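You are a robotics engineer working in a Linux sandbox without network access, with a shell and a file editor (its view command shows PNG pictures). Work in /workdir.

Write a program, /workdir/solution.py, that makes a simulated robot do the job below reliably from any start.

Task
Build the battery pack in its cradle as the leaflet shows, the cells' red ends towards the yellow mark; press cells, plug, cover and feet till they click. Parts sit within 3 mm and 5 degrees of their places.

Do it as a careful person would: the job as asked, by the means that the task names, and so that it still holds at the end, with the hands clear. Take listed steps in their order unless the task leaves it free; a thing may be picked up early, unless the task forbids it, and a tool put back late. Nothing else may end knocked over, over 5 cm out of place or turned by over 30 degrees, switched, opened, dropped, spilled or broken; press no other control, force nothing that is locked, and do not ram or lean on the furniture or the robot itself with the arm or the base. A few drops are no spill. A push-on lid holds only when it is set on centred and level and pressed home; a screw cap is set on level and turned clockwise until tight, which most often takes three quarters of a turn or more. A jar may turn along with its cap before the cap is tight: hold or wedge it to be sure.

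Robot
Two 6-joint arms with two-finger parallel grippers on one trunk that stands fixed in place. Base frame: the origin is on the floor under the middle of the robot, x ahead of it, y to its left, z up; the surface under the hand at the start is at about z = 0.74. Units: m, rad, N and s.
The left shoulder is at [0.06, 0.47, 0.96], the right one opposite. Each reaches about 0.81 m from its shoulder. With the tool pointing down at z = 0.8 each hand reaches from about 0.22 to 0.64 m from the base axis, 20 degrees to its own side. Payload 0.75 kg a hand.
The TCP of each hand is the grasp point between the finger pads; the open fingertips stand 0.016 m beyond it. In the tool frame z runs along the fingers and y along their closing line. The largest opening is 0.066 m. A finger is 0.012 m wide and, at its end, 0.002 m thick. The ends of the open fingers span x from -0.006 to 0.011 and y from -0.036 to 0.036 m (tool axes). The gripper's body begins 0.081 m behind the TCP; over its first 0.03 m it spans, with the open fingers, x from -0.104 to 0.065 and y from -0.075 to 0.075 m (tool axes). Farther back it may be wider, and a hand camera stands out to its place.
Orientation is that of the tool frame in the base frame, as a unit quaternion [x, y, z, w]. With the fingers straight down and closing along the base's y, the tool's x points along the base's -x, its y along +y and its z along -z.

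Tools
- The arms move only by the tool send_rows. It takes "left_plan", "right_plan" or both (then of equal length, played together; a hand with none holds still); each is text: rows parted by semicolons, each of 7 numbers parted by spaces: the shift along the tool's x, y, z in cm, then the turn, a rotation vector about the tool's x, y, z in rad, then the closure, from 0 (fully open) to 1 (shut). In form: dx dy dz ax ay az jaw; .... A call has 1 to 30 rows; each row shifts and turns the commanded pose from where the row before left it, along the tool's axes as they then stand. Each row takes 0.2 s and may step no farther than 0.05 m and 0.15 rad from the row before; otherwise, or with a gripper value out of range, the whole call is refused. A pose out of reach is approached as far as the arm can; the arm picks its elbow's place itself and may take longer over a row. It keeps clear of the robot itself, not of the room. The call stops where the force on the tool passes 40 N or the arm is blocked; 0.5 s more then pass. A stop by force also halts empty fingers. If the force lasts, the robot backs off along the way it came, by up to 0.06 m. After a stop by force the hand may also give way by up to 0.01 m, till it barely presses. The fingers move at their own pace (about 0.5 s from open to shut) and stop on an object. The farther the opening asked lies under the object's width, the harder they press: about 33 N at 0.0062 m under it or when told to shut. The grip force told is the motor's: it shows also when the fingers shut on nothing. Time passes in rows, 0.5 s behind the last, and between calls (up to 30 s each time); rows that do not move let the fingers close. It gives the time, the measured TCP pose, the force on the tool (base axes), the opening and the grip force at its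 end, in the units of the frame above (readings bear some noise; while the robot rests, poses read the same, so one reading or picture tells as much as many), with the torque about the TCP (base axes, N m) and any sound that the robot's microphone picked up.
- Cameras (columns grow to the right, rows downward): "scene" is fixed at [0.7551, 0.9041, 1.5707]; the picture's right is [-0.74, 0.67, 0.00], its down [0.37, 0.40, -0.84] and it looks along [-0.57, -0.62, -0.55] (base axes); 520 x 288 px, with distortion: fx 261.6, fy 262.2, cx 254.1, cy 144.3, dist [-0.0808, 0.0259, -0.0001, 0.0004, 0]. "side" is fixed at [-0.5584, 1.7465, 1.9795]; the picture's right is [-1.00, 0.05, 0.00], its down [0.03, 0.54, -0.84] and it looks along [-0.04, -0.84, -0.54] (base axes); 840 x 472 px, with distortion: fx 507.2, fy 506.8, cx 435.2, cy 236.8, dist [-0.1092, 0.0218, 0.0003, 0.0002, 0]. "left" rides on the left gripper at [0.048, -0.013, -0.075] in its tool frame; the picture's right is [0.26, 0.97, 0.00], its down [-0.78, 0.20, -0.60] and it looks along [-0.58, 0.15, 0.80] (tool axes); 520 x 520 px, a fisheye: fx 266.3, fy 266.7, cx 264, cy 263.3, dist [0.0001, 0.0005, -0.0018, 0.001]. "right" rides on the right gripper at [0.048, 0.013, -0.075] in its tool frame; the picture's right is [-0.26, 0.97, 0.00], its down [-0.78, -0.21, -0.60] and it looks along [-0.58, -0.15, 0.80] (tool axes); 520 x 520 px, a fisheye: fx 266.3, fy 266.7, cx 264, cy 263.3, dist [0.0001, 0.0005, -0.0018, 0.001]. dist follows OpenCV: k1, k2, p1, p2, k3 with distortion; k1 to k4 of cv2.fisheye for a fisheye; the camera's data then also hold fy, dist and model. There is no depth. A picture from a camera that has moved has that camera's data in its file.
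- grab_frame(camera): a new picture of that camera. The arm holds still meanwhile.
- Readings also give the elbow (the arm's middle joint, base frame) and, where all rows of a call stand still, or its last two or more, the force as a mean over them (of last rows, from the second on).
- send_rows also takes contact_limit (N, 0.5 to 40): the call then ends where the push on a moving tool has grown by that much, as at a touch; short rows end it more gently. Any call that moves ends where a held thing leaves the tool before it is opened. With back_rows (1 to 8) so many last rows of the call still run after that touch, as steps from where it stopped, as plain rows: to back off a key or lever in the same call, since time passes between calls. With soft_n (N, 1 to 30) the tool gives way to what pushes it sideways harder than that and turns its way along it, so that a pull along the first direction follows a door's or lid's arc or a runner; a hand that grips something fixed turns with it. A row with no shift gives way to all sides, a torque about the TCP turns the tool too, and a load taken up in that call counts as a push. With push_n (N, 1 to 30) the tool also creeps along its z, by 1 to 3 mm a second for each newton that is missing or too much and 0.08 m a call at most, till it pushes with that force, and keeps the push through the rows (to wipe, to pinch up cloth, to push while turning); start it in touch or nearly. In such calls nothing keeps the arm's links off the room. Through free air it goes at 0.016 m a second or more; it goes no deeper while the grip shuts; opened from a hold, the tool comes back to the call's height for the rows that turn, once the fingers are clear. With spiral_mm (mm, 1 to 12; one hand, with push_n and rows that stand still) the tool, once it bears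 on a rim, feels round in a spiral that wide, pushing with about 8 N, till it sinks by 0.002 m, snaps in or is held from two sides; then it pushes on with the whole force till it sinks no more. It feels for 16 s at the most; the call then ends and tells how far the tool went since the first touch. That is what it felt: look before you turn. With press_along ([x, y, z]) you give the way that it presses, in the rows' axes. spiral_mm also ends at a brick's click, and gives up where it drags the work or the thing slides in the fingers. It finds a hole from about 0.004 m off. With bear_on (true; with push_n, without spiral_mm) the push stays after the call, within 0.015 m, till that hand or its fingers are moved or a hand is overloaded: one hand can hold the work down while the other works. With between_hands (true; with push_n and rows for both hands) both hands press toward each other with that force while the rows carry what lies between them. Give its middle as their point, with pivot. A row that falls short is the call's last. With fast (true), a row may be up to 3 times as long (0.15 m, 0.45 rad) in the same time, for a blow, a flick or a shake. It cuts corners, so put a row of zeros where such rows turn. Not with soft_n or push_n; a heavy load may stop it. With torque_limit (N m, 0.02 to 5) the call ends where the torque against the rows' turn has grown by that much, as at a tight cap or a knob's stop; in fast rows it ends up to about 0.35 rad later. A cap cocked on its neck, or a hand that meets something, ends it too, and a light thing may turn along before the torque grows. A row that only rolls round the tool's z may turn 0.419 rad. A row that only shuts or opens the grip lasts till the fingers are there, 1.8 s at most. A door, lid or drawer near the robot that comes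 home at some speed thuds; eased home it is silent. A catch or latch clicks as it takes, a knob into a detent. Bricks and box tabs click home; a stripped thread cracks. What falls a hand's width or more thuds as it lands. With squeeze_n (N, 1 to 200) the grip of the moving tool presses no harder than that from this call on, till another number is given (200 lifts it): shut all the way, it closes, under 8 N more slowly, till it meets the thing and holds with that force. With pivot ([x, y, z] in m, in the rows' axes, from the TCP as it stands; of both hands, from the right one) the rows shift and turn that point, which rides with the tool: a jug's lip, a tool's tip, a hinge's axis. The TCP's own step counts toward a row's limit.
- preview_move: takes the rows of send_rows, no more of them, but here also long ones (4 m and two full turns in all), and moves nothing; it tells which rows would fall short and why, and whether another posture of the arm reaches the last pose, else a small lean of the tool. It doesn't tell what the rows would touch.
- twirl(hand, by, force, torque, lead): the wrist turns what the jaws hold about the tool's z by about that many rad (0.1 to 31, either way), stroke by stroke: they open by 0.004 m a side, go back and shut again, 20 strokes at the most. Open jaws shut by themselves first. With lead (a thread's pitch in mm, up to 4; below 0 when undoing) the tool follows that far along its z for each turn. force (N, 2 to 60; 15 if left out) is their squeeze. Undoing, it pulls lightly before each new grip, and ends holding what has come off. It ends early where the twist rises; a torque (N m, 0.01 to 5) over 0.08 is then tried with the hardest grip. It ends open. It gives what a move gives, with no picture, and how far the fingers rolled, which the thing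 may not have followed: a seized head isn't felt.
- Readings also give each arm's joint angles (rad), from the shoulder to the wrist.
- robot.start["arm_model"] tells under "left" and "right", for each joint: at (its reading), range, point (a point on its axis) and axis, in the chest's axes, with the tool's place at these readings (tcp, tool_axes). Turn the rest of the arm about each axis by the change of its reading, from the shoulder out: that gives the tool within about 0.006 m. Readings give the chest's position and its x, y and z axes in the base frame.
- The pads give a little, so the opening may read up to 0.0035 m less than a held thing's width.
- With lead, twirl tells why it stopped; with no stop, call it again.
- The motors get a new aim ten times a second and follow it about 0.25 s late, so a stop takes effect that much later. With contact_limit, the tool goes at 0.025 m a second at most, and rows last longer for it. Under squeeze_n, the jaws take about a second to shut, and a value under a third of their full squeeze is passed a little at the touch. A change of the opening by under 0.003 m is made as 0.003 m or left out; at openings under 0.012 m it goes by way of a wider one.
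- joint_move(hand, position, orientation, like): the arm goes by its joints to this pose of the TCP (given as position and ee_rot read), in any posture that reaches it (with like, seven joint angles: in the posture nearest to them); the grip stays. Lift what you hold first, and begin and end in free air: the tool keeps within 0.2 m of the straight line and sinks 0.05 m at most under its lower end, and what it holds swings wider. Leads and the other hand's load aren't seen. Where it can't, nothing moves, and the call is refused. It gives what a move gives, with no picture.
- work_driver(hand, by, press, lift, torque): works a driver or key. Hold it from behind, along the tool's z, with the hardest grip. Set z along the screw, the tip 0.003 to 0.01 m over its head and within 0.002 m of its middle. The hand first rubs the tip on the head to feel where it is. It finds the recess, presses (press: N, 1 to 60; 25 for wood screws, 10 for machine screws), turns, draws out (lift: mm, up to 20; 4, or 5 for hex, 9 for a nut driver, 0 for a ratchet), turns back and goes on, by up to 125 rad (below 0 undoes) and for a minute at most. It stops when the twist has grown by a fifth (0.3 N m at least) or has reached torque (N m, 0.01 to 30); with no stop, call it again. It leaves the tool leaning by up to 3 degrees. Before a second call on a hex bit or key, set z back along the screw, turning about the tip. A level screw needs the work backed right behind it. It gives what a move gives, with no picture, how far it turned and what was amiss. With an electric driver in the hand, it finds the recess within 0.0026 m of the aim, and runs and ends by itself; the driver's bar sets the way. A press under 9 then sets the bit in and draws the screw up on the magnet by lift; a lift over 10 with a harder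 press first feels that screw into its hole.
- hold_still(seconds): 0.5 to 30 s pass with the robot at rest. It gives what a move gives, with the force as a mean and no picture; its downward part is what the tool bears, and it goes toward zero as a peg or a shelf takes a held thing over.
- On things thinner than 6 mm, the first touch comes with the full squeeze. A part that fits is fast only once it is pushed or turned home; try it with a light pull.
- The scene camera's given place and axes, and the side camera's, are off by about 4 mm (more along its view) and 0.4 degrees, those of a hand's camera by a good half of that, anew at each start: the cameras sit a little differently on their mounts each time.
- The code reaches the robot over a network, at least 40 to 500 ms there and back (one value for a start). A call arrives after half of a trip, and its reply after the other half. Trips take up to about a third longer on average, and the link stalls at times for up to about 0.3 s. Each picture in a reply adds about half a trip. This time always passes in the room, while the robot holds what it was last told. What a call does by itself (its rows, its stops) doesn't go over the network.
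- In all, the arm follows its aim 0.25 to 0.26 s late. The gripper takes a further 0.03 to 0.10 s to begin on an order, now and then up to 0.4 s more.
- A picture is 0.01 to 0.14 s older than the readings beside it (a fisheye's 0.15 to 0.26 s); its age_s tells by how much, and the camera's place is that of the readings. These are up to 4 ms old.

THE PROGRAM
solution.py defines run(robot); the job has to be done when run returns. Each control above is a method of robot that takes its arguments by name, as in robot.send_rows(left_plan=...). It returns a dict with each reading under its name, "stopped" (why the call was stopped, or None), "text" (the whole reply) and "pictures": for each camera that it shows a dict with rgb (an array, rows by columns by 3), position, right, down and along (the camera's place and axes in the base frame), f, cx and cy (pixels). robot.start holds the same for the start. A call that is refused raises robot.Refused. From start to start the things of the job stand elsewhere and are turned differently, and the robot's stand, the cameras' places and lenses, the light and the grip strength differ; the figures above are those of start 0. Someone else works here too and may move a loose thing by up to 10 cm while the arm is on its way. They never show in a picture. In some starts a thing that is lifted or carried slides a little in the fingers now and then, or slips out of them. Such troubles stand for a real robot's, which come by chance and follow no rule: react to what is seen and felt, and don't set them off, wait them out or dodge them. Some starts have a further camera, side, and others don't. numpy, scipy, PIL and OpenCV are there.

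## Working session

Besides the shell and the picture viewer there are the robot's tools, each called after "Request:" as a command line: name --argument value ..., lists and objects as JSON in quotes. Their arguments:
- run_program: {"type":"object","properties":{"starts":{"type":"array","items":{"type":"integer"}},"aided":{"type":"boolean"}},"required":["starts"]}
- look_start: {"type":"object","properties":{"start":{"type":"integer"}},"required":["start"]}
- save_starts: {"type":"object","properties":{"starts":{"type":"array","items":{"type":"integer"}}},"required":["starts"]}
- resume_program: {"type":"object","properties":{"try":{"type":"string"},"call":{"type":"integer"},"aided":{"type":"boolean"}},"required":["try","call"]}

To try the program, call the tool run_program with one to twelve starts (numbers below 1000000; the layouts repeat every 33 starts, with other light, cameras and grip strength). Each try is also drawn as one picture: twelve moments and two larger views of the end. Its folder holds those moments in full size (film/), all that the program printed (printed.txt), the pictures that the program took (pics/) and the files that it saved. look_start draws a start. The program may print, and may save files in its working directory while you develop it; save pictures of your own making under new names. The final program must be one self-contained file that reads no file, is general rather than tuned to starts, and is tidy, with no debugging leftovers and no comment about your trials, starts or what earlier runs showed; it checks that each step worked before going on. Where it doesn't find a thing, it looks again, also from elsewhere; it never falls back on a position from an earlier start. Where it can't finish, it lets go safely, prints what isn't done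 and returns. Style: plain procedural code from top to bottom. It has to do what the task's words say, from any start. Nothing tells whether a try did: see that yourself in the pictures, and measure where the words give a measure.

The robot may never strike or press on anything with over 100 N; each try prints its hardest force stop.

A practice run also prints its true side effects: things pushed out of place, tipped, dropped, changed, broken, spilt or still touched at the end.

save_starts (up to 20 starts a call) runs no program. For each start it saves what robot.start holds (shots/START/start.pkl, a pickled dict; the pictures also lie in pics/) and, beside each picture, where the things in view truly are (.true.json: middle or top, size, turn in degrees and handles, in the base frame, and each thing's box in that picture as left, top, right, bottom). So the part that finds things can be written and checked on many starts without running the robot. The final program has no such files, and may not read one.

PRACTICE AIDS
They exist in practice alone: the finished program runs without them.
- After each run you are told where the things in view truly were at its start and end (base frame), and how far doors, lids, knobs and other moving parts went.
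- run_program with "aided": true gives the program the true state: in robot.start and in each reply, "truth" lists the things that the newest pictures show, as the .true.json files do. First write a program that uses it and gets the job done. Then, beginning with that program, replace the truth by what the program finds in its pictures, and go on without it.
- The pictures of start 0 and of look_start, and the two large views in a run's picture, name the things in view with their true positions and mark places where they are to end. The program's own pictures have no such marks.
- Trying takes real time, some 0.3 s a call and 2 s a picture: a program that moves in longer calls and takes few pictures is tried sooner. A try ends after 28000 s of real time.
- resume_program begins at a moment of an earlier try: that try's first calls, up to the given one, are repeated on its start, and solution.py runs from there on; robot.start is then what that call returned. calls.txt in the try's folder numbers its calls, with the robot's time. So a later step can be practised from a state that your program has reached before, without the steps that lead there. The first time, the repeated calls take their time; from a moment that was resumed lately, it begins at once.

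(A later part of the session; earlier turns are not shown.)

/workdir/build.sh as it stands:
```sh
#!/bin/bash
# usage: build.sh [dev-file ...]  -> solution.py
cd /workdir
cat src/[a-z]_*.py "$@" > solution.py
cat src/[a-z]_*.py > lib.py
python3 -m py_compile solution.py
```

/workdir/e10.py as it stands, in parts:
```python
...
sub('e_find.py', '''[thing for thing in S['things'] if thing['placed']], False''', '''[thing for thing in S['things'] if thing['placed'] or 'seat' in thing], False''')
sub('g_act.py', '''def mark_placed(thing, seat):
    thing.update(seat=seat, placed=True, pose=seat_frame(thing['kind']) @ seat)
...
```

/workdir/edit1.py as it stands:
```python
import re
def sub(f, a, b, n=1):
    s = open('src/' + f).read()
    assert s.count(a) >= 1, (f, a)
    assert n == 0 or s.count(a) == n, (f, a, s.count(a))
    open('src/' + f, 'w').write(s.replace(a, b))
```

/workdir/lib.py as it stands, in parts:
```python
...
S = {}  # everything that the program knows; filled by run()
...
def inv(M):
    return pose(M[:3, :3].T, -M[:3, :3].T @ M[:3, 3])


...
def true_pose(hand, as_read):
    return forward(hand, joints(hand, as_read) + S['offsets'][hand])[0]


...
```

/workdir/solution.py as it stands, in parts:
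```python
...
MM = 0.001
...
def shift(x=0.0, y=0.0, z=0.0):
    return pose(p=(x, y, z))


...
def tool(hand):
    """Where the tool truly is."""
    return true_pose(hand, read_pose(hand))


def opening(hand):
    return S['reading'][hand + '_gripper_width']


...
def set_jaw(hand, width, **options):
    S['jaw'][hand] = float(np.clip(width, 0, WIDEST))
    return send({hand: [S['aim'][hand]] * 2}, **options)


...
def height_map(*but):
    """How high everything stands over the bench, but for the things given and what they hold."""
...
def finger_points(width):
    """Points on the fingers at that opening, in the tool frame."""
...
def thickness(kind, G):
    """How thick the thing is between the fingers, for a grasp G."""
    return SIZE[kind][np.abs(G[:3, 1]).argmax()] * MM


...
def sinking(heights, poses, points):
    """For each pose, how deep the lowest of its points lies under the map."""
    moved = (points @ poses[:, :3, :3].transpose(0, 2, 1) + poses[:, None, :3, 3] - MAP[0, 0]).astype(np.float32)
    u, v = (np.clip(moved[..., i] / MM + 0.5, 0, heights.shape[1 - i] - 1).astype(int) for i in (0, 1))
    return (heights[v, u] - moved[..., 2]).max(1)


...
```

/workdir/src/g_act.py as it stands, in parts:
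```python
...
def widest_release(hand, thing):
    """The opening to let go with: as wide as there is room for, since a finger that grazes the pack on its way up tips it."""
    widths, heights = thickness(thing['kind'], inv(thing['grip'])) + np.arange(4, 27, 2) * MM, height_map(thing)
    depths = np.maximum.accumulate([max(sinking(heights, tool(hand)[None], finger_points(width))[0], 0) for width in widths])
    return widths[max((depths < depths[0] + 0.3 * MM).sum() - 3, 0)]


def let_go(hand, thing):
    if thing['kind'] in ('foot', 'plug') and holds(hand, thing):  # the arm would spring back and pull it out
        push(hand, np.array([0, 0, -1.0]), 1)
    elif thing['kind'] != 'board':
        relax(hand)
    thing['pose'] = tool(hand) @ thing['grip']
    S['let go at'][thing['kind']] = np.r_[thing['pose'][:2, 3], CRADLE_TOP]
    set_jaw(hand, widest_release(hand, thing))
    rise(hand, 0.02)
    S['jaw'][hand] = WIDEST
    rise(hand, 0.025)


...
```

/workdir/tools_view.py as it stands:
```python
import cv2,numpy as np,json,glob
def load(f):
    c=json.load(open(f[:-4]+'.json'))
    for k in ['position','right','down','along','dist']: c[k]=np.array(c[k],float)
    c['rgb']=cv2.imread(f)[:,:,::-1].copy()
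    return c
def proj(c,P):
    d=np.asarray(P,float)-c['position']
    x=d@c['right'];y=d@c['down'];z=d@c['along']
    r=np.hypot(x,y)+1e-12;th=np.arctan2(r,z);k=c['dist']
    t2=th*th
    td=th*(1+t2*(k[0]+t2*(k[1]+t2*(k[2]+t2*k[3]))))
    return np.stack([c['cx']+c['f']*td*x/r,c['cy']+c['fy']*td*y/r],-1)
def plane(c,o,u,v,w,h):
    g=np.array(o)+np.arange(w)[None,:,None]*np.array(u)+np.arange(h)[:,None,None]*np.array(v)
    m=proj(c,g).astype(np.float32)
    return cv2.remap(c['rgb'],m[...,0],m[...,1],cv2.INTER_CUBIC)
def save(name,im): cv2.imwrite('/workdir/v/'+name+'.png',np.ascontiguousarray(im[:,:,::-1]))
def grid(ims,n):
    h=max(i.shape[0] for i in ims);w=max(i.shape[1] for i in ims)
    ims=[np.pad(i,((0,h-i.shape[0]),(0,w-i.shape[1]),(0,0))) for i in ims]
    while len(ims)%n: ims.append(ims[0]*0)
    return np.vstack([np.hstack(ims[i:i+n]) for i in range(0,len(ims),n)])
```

View /workdir/v/a.png

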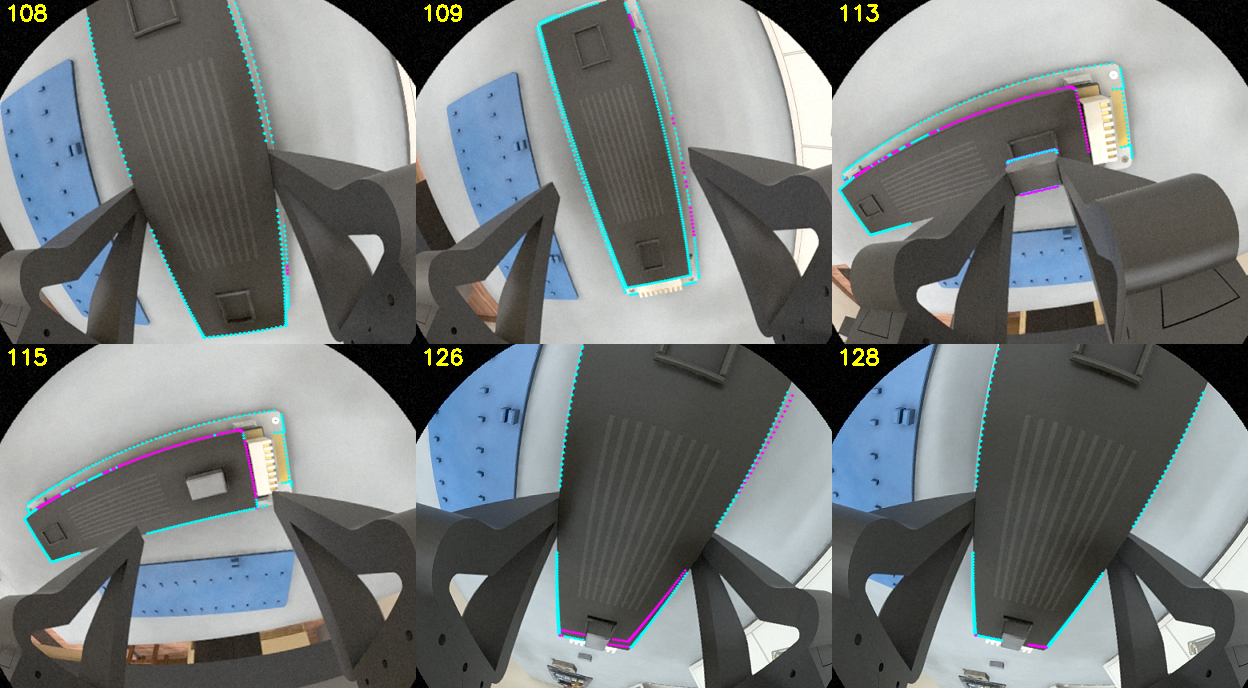

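```bash
cd /workdir && cat > t2.py <<'E'
import glob,re
n=0
for f in sorted(glob.glob('runs/0[2-3]*/notes.txt')):
    L=open(f).read().split('\n'); kind=None; k=0; out=[]
    for l in L:
        m=re.search(r'PLAN (\w+) (left|right) (\w+)',l)
        if m: kind=m.group(1)+':'+m.group(3)
        if 'TAKE True' in l: k+=1
        if 'left the tool' in l: out.append((l.split('|')[0][1:],k,kind))
    n+=1
    if out: print(f[5:-10],k,out)
print(n)
E
python3 t2.py
cat > t3.py <<'E'
from off import *
import re
for run in sorted(glob.glob('runs/03[04]_*')):
    L=open(run+'/notes.txt').read().split('\n')
    d=pickle.load(open(run+'/log.pkl','rb')); S.update(d['S'])
    for i,l in enumerate(L):
        if 'PUT cover' in l:
            j=max(k for k in range(i) if 'LOWER' in L[k]); pic=int(L[j].split('|')[1].split(']')[0])
            a,b=d['pics'][pic],d['pics'][pic+1]
            sh=[t for t in b['things'] if t['kind']=='shell'][0]['pose']
            ys=[(inv(sh)@true_pose(p['hand'],p['tool']))[:3,3]*1000 for p in (a,b)]
            print(run[5:],a['hand'][0],b['hand'][0],ys[0].round(1),ys[1].round(1),'spiral' if any('spiral' in x for x in L[j-9:j]) else '', 'OUT' if any('out' in x for x in L[i:] if 'SURVEY' in x) else '')
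E
./py t3.py
```

```text
021_start46 7 [('285', 5, 'shell:seat0')]
021_start54 20 [('199', 4, 'shell:seat0')]
024_start29 10 [('114', 2, 'cell:spot'), ('232', 4, 'cell:seat0'), ('434', 8, 'cell:seat0')]
024_start36 18 [('291', 3, 'cell:seat1'), ('410', 6, 'cell:seat0'), ('494', 7, 'cell:seat1')]
029_start56 20 [('334', 5, 'cell:seat1'), ('615', 10, 'cell:seat0')]
029_start72 18 [('1397', 15, 'cell:seat0')]
029_start79 15 [('264', 3, 'cell:spot')]
030_start100 17 [('784', 17, 'foot:seat0')]
032_start106 8 [('1077', 5, 'cover:seat0')]
034_start125 13 [('194', 1, 'cell:seat1'), ('275', 2, 'cell:seat1')]
034_start126 19 [('458', 10, 'cell:spot')]
034_start128 18 [('181', 3, 'shell:seat0')]
68
030_start100 r r [40.8  1.1 40.4] [40.7 -0.1 71.9]  
030_start101 r r [53.2  1.1 40.1] [53.2  0.8 71.4]  
030_start102 r r [19.4 -0.7 41.7] [18.8  2.1 69.5] spiral 
030_start103 r r [57.   1.7 37.6] [55.8  0.8 70.8]  
030_start104 r r [ 3.3 -1.4 42.1] [ 1.1  4.4 81.7]  
030_start105 r r [23.4  4.6 43.3] [24.  -1.6 72. ]  
030_start107 r r [39.6  0.4 36.8] [38.1  2.2 73. ]  
030_start108 r r [42.4 -1.4 40.6] [41.9 -2.2 68.1]  
030_start109 r r [39.2 -1.2 40.1] [42.5  0.6 68.6] spiral 
030_start110 r r [25.2  0.7 39.6] [28.2  5.4 77.9] spiral 
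030_start99 r r [ 3.6 -0.8 42.6] [ 4.1  0.7 70.7]  
034_start123 r r [59.5 -0.2 39.8] [58.9  0.  66.6]  
034_start124 r r [ 7.7 -1.6 40.1] [ 6.7  0.4 74.1]  
034_start125 r r [84.4  1.3 35.5] [84.2 -0.6 71.9] spiral 
034_start126 l l [-79.4   0.3  46.1] [-81.3  -0.   74.1]  
034_start127 r r [90.2 -1.  42.6] [84.7  2.7 75.7]  
034_start128 r r [42.4  0.4 38.5] [40.3  3.  75.4] spiral 
034_start129 r r [65.9  1.1 42.8] [65.  -0.1 75.1]  
034_start130 r r [ 3.4  0.2 42.9] [ 4.5  1.7 78.3]  
034_start131 r r [21.  -1.1 40. ] [20.2  0.2 76.7]  
034_start144 r r [ 9.   0.6 39.4] [ 6.1 -0.7 80.8] spiral OUT
034_start145 r r [60.7 -0.4 45.6] [62.9  2.7 84.1]  
034_start146 r r [24.3 -1.2 39.6] [20.5  3.5 84.4]  
```

```bash
cd /workdir && grep -n -B12 -A14 "left the tool" runs/030_start100/notes.txt | cut -c1-150; cat dev/drops.py; sed -n 110,260p src/f_plan.py
```

```text
297-[771|110]  station [-1.3  0.2  0.1 -0.  -0.  -0. ] play [0. 0. 0.] [(24, 0.89), (163, 0.99)]
298-[772|110]  settle [-1.1  0.5 -1.9] [-0.2  0.2  0.1]
299-[772|111]  grip True [-0.4  0.1  0.  -0.1 -0.1  0.1] [(3, 0.07), (38, 0.81), (3, 0.07), (37, 0.79)] w 22.6
300-[772|111]  station [-0.9 -0.2  0.  -0.  -0.  -0.1] play [0. 0. 0.] [(22, 0.96), (169, 0.99)]
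301-[774|111]  settle [ 0.   0.3 -0.2] [-0.1 -0.   0.3]
302-[776|111]   push 3 [1.3 0.9 0.5] 9.5
303-[778|111]   push 8 [1.2 1.5 0.5] 15.8
304-[779|111]   push 14 [1.1 2.  0.4] 22.3
305-[781|111]   SAID heard: snap
306-[781|111]   push 20 [1.  2.2 0.1] 28.7
307-[781|111] LOWER True clicks 1
308-[782|111]   push 1.0 [1.2 2.  0.3] 8.9
309:[784|111]   STOP stopped in row 4 (left hand): the held thing left the tool; the commanded pose is now the measured one
310-[786|112]  station [-1.2 -0.2  0.7  0.  -0.  -0.1] play [-0.8 -0.8 -0.2] [(99, 0.88), (204, 0.98)]
311-[786|112] PUT foot True

LIMIT[:] = 12, 16
_carry = carry
DROPS = {'shell': 1, 'cell': 3, 'cover': 1}
def carry(hand, goal, thing):
    rng = CUR.setdefault('rng', np.random.default_rng(int(abs(S['cradle'][1, 3]) * 1e7)))
    kind = thing['kind']
    if not CUR['plan']['spot'] and DROPS.get(kind) and rng.random() < (0.25 + 0.08 * len(known('cell', True)) if kind == 'cell' else 0.7):
        DROPS[kind] -= 1
        path = [tool(hand)] + route(hand, tool(hand), goal, 0.005)
        way = np.linalg.norm((goal - tool(hand))[:2, 3])
        back = rng.uniform(0, 0.05 if kind == 'cell' else 0.1)
        spot = path[int(max(0, 1 - back / (way + 1e-6)) * (len(path) - 1))].copy(); spot[2, 3] = goal[2, 3] + 0.008
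        _carry(hand, pulled_in(hand, spot), thing)
        if holds(hand, thing):
            set_jaw(hand, opening(hand) + 0.008); set_jaw(hand, 0); S['slipped'] = True
            note('DROP', kind, tool(hand)[:3, 3] * 1000); EVENTS.append('DROP')
        return False
    return _carry(hand, goal, thing)


def stand_costs(hand, kind, places, maps, leeway):
    """For each grasp, the least cost of holding the thing at one of the places, and which place that is."""
    G = GRASPS[kind]
    poses = (np.array(places)[:, None] @ G).reshape(-1, 4, 4)
    cost = reach_cost(hand, poses)
    widths = np.tile([thickness(kind, g) for g in G], len(places)) if maps else []
    for width in np.unique(widths):
        chosen = np.isfinite(cost) & (widths == width)
        if chosen.any():
            cost[chosen] += touch_cost(maps, poses[chosen], width + leeway)
    cost = cost.reshape(len(places), -1)
    return cost.min(0), cost.argmin(0)


PICK_ROLLS = (0, -12, 12, -24, 24, -32, 32, -38, 38, -44, 44)
SEAT_ROLLS = (0, -7, 7, -14, 14, -21, 21)


def pick_costs(kind, X, maps):
    """For each hand: the cost of each grasp on a thing at X, and the thing's pose that goes with it."""
    tips = (GRASPS[kind] @ [*TIP.mean(0), 1])[:, 0]
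    off_centre = (tips / {'cell': 0.022, 'shell': 0.036 / np.sqrt(1 + len(known('cell', True)))}.get(kind, 0.045)) ** 2
    picks, places = {}, np.array(variants(kind, X, PICK_ROLLS, False))
    if kind == 'cell':  # the bench stops the lower finger early; the upper one rolls the cell towards it
        places = np.array([shift(*X[:3, 1] * -0.006 * np.sin(roll * DEG)) @ V for roll, V in zip(PICK_ROLLS, places)])
    for hand in HANDS:
        cost, which = stand_costs(hand, kind, places, maps, LEEWAY)
        picks[hand] = cost + off_centre, places[which]
    for hand, failed in S['failed']:
        alike = np.abs(picks[hand][1] @ GRASPS[kind] - failed) @ [0.02, 0.02, 0.02, 1] < 0.015
        picks[hand][0][alike.all(1)] += 3
    return picks


def put_costs(kind, places, maps, weight=1.0):
    costs = {hand: stand_costs(hand, kind, places, maps, 0.003) for hand in HANDS}
    return {hand: (weight * cost, np.array(places)[which]) for hand, (cost, which) in costs.items()}


def best_move(kind, picks, puts):
    """The cheapest way to take a thing from one place to the other with one grasp."""
    hand = min(HANDS, key=lambda hand: (picks[hand][0] + puts[hand][0]).min())
    total = picks[hand][0] + puts[hand][0]
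    i = total.argmin()
    return {'cost': total[i], 'hand': hand, 'grasp': GRASPS[kind][i], 'from': picks[hand][1][i], 'to': puts[hand][1][i]}


def resting(kind, X, x, y, yaw):
    """The pose of a thing that lies like X, at that spot on the bench."""
    R = rz(yaw - yaw_of(X @ pose(rz(np.pi / 2)))) @ X[:3, :3] if kind == 'plug' else rz(yaw)
    low = 0.009 if kind == 'cell' else -(corners(SOLIDS[kind][0]) @ R.T)[:, 2].min()
    return pose(R, (x, y, TABLE + low))


def free_places(kind, heights):
    """Some hundred places on the bare bench with room for the thing and the fingers: (x, y, yaw, room) each."""
    room = cv2.distanceTransform(np.uint8(S['bare'] & (heights < MM)), cv2.DIST_L2, 3) * MM
    length, width = np.array(SIZE[kind][1::-1] if kind == 'plug' else SIZE[kind][:2]) * MM
    spots = MAP[::15, ::15].reshape(-1, 3)
    spots = spots[(np.hypot(spots[:, 0] - 0.06, np.abs(spots[:, 1]) - 0.47) < 0.66) & (room[::15, ::15].ravel() > 0.03)]
    places = []
    for yaw in np.arange(0, 360, 15) * DEG:
        spine = np.linspace(-1, 1, 9)[:, None] * (length - width) / 2 * rz(yaw + np.pi / 2 * (kind == 'plug'))[:2, 0]
        least = sample(room, (spots[:, None, :2] + spine - MAP[0, 0, :2]) / MM).min(1) - width / 2
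        places += [(x, y, yaw, margin) for (x, y, _), margin in zip(spots, least) if margin > (0.012 if width > 0.05 else 0.022)]
    return np.random.default_rng(len(S['failed'])).permutation(places)[:700]


def plug_turns(kind, X):
    """The turns about its length that bring a plug one quarter nearer to standing."""
    angle = np.arctan2(X[2, 0], X[2, 2])
    if kind != 'plug' or abs(angle) < 45 * DEG:
        return []
    return [np.sign(angle) * np.pi / 2] if abs(angle) < 135 * DEG else [np.pi / 2, -np.pi / 2]


def onward_cost(kind, rest, seat_puts, maps):
    """What it costs to bring a thing on from the bench."""
    picks = pick_costs(kind, rest, maps)
    costs = [picks[hand][0][(rest @ pose(ry(turn)) @ GRASPS[kind])[:, 2, 2] < -np.cos(56 * DEG)].min()
             for turn in plug_turns(kind, rest) for hand in HANDS]
    return min(costs) + 10 if costs else best_move(kind, picks, seat_puts)['cost']


def plan_detour(thing, picks, seat_puts, maps, turn):
    """The cheapest move to a spot on the bench, from where the thing goes on; a plug is turned on the way."""
    kind, X = thing['kind'], thing['pose'] @ pose(ry(turn))

    def judge(rest, room, maps):
        places = variants(kind, rest, (0, -12, 12, -24, 24), False)
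        if turn:  # set down on its edge, a plug falls the last bit by itself
            places = [resting(kind, rest @ pose(ry(-0.2 * turn)), *rest[:2, 3], yaw_of(rest @ pose(rz(np.pi / 2))))]
        first = best_move(kind, picks, put_costs(kind, places, maps))
        then = min(onward_cost(kind, rest, seat_puts, maps), 40) if np.isfinite(first['cost']) else 0
        way = np.linalg.norm(rest[:2, 3] - X[:2, 3]) + 0.5 * np.linalg.norm(rest[:2, 3] - S['cradle'][:2, 3])
        return dict(first, cost=first['cost'] + then + 2 * way + 0.03 / room, rest=rest, room=room, spot=True)

    rough = [judge(resting(kind, X, x, y, yaw), room, None) for x, y, yaw, room in free_places(kind, maps[0])]
    fine = [judge(plan['rest'], plan['room'], maps) for plan in sorted(rough, key=lambda plan: plan['cost'])[:25]]
    return min(fine, key=lambda plan: plan['cost'], default={'cost': np.inf})


def plan_seating(things, seats, park=False):
    """The best next move that brings one of the things towards one of the seats, or off the cradle."""
    kind = things[0]['kind']
    maps = terrain(*filter(in_the_way, things))
    puts = [put_costs(kind, variants(kind, seat, SEAT_ROLLS, True), maps, 2.5 if kind == 'shell' else 1.5) for seat in seats]
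    plans, starts = [], []
    for thing in things:
        picks = pick_costs(kind, thing['pose'], terrain(thing))
        starts.append((min(picks[hand][0].min() for hand in HANDS), thing, picks))
        plans += [dict(best_move(kind, picks, put), thing=thing, seat=i, spot=False) for i, put in enumerate(puts) if not park]
    ease = [min(put[hand][0].min() for hand in HANDS) for put in puts]
    best = min(plans, key=lambda plan: plan['cost'] - ease[plan['seat']], default={'cost': np.inf, 'seat': 0, 'spot': False})
    if best['cost'] - ease[best['seat']] > 5:
        _, thing, picks = min(starts, key=lambda start: start[0])
        for turn in plug_turns(kind, thing['pose']) + [0.0]:
            if turn or best['cost'] > 12 or not best['spot']:
                detour = plan_detour(thing, picks, puts[best['seat']], terrain(thing), turn)
                if detour['cost'] + 2 < best['cost']:
                    best = dict(detour, thing=thing, seat=best['seat'])
    return best


def cheapest(options, maps, width):
    """Of the poses for each hand, the hand and pose that cost least, with that cost."""
    best = (np.inf, None, None)
    for hand, poses in options.items():
        if len(poses):
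            cost = reach_cost(hand, np.array(poses)) + touch_cost(maps, np.array(poses), width)
            best = min(best, (cost.min(), hand, poses[cost.argmin()]), key=lambda option: option[0])
    return best


# ---------------------------------------------------------------- the seats, in the shell's frame

FAR_ROW = [shift(x, 0.0145, 0.0127) for x in (-0.07, 0, 0.07)]
NEAR_ROW = [shift(x, -0.0145, 0.0127) for x in (-0.07, 0, 0.07)]
BOARD_SEAT = shift(z=0.003)
PLUG_SEAT = shift(0.1195, 0, 0.0135)
COVER_SEAT = shift(z=0.008)
FOOT_SEATS = [COVER_SEAT @ shift(x, 0, 0.0162) for x in (-0.078, 0.078)]
SHELL_SEAT = shift(-0.009)  # in the cradle's frame


def in_the_way(thing):
    """Whether a loose thing lies where the shell has to go."""
    line = apply(inv(S['cradle']) @ thing['pose'], np.linspace(-1, 1, 9)[:, None] * [SOLIDS[thing['kind']][0][1] * MM, 0, 0])
    return (np.abs(line[:, :2]) < (0.135, 0.05)).all(1).any()
```

```bash
cd /workdir && cat > t4.py <<'E'
from off import *
D=[]
for run in sorted(glob.glob('runs/034_*')):
    d=pickle.load(open(run+'/log.pkl','rb'))
    D+=[(m['jaw'],m['w']-m['jaw']) for m in d['moves'] if m['jaw']>0.004]
D=np.array(D)*1000
for lo,hi in ((4,20),(20,30),(30,45),(45,60),(60,65.9),(65.9,70)):
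    x=D[(D[:,0]>lo)&(D[:,0]<=hi),1]
    if len(x): print(lo,hi,len(x),np.percentile(x,[0,2,50,98,100]).round(1))
E
./py t4.py; which black autopep8 yapf flake8 pyflakes pylint; python3 -c "import pyflakes" ; awk 'length>120' src/*.py | wc -l; awk 'length>130' src/*.py | wc -l
```

```text
4 20 16 [-0.4 -0.4 -0.1  0.3  0.3]
20 30 181 [-0.4 -0.3  0.   0.4  0.5]
30 45 33 [-0.6 -0.5  0.   0.1  0.1]
45 60 27 [-0.6 -0.5 -0.   0.2  0.2]
65.9 70 1266 [-0.6 -0.5  0.   0.1  0.1]
49
18which: no black in (/usr/local/sbin:/usr/local/bin:/usr/sbin:/usr/bin:/sbin:/bin)
which: no autopep8 in (/usr/local/sbin:/usr/local/bin:/usr/sbin:/usr/bin:/sbin:/bin)
which: no yapf in (/usr/local/sbin:/usr/local/bin:/usr/sbin:/usr/bin:/sbin:/bin)
which: no flake8 in (/usr/local/sbin:/usr/local/bin:/usr/sbin:/usr/bin:/sbin:/bin)
which: no pyflakes in (/usr/local/sbin:/usr/local/bin:/usr/sbin:/usr/bin:/sbin:/bin)
which: no pylint in (/usr/local/sbin:/usr/local/bin:/usr/sbin:/usr/bin:/sbin:/bin)
Traceback (most recent call last):
  File "<string>", line 1, in <module>
    import pyflakes
ModuleNotFoundError: No module named 'pyflakes'
```

```bash
cd /workdir && python3 - <<'E'
from edit1 import sub
sub('g_act.py', '''    """The opening to let go with: as wide as there is room for, since a finger that grazes the pack on its way up tips it."""
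    widths, heights = thickness(thing['kind'], inv(thing['grip'])) + np.arange(4, 27, 2) * MM, height_map(thing)
    depths = np.maximum.accumulate([max(sinking(heights, tool(hand)[None], finger_points(width))[0], 0) for width in widths])
''', '''    """The opening to let go with: as wide as there is room for, since a finger that grazes the pack may tip it."""
    widths, heights = thickness(thing['kind'], inv(thing['grip'])) + np.arange(4, 27, 2) * MM, height_map(thing)
    sunk = shift(z=-0.002) @ tool(hand)  # the hand may sink once the thing no longer bears it
    depths = np.maximum.accumulate([max(sinking(heights, sunk[None], finger_points(width))[0], 0) for width in widths])
''')
sub('g_act.py', '''    set_jaw(hand, widest_release(hand, thing))
''', '''    set_jaw(hand, widest_release(hand, thing))
    least = thickness(thing['kind'], inv(thing['grip'])) + 0.003
    if least + 0.002 < opening(hand) < S['jaw'][hand] - 0.0015:  # the fingers have met something and would wedge
        set_jaw(hand, max(opening(hand) - 0.004, least))
''')
E
./build.sh; python3 - <<'E'
import ast,re,collections
src=open('/workdir/solution.py').read(); t=ast.parse(src)
names=[n.name for n in t.body if isinstance(n,ast.FunctionDef)]+[x.id for n in t.body if isinstance(n,ast.Assign) for g in n.targets for x in ast.walk(g) if isinstance(x,ast.Name)]
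used=collections.Counter(x.id for x in ast.walk(t) if isinstance(x,ast.Name) and isinstance(x.ctx,ast.Load))
print('unused',[n for n in names if not used[n]]); print('dups',[n for n,c in collections.Counter(names).items() if c>1])
for f in t.body:
    if isinstance(f,ast.FunctionDef):
        st={x.id for x in ast.walk(f) if isinstance(x,ast.Name) and isinstance(x.ctx,ast.Store)}|{a.arg for a in f.args.args}
        ld={x.id for x in ast.walk(f) if isinstance(x,ast.Name) and isinstance(x.ctx,ast.Load)}
        if st-ld-{'_'}: print('unused local',f.name,st-ld)
        if st&set(names): print('shadow',f.name,st&set(names))
E
grep -n '.\{121,\}' src/*.py | cut -d: -f1,2 | tr '\n' ' '
```

```text
unused ['run']
dups ['GRASPS']
unused local box_outline {'along'}
shadow box_outline {'corners'}
unused local plate_shape {'viewer'}
unused local cradle_shape {'viewer'}
unused local holder_shape {'viewer'}
unused local foot_shape {'viewer'}
shadow travel {'raised'}
src/b_see.py:5 src/b_see.py:231 src/b_see.py:239 src/b_see.py:270 src/c_shapes.py:17 src/c_shapes.py:22 src/c_shapes.py:45 src/c_shapes.py:62 src/c_shapes.py:108 src/d_calib.py:36 src/d_calib.py:91 src/d_calib.py:140 src/e_find.py:11 src/e_find.py:13 src/e_find.py:14 src/e_find.py:16 src/e_find.py:17 src/e_find.py:18 src/e_find.py:90 src/e_find.py:103 src/e_find.py:122 src/e_find.py:149 src/e_find.py:210 src/e_find.py:222 src/e_find.py:258 src/e_find.py:263 src/e_find.py:278 src/e_find.py:282 src/e_find.py:292 src/e_find.py:318 src/f_plan.py:11 src/f_plan.py:46 src/f_plan.py:51 src/f_plan.py:83 src/f_plan.py:88 src/f_plan.py:176 src/f_plan.py:218 src/f_plan.py:223 src/f_plan.py:225 src/f_plan.py:259 src/g_act.py:69 src/g_act.py:81 src/g_act.py:158 src/g_act.py:418 src/z_run.py:33 src/z_run.py:47 src/z_run.py:73 
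```

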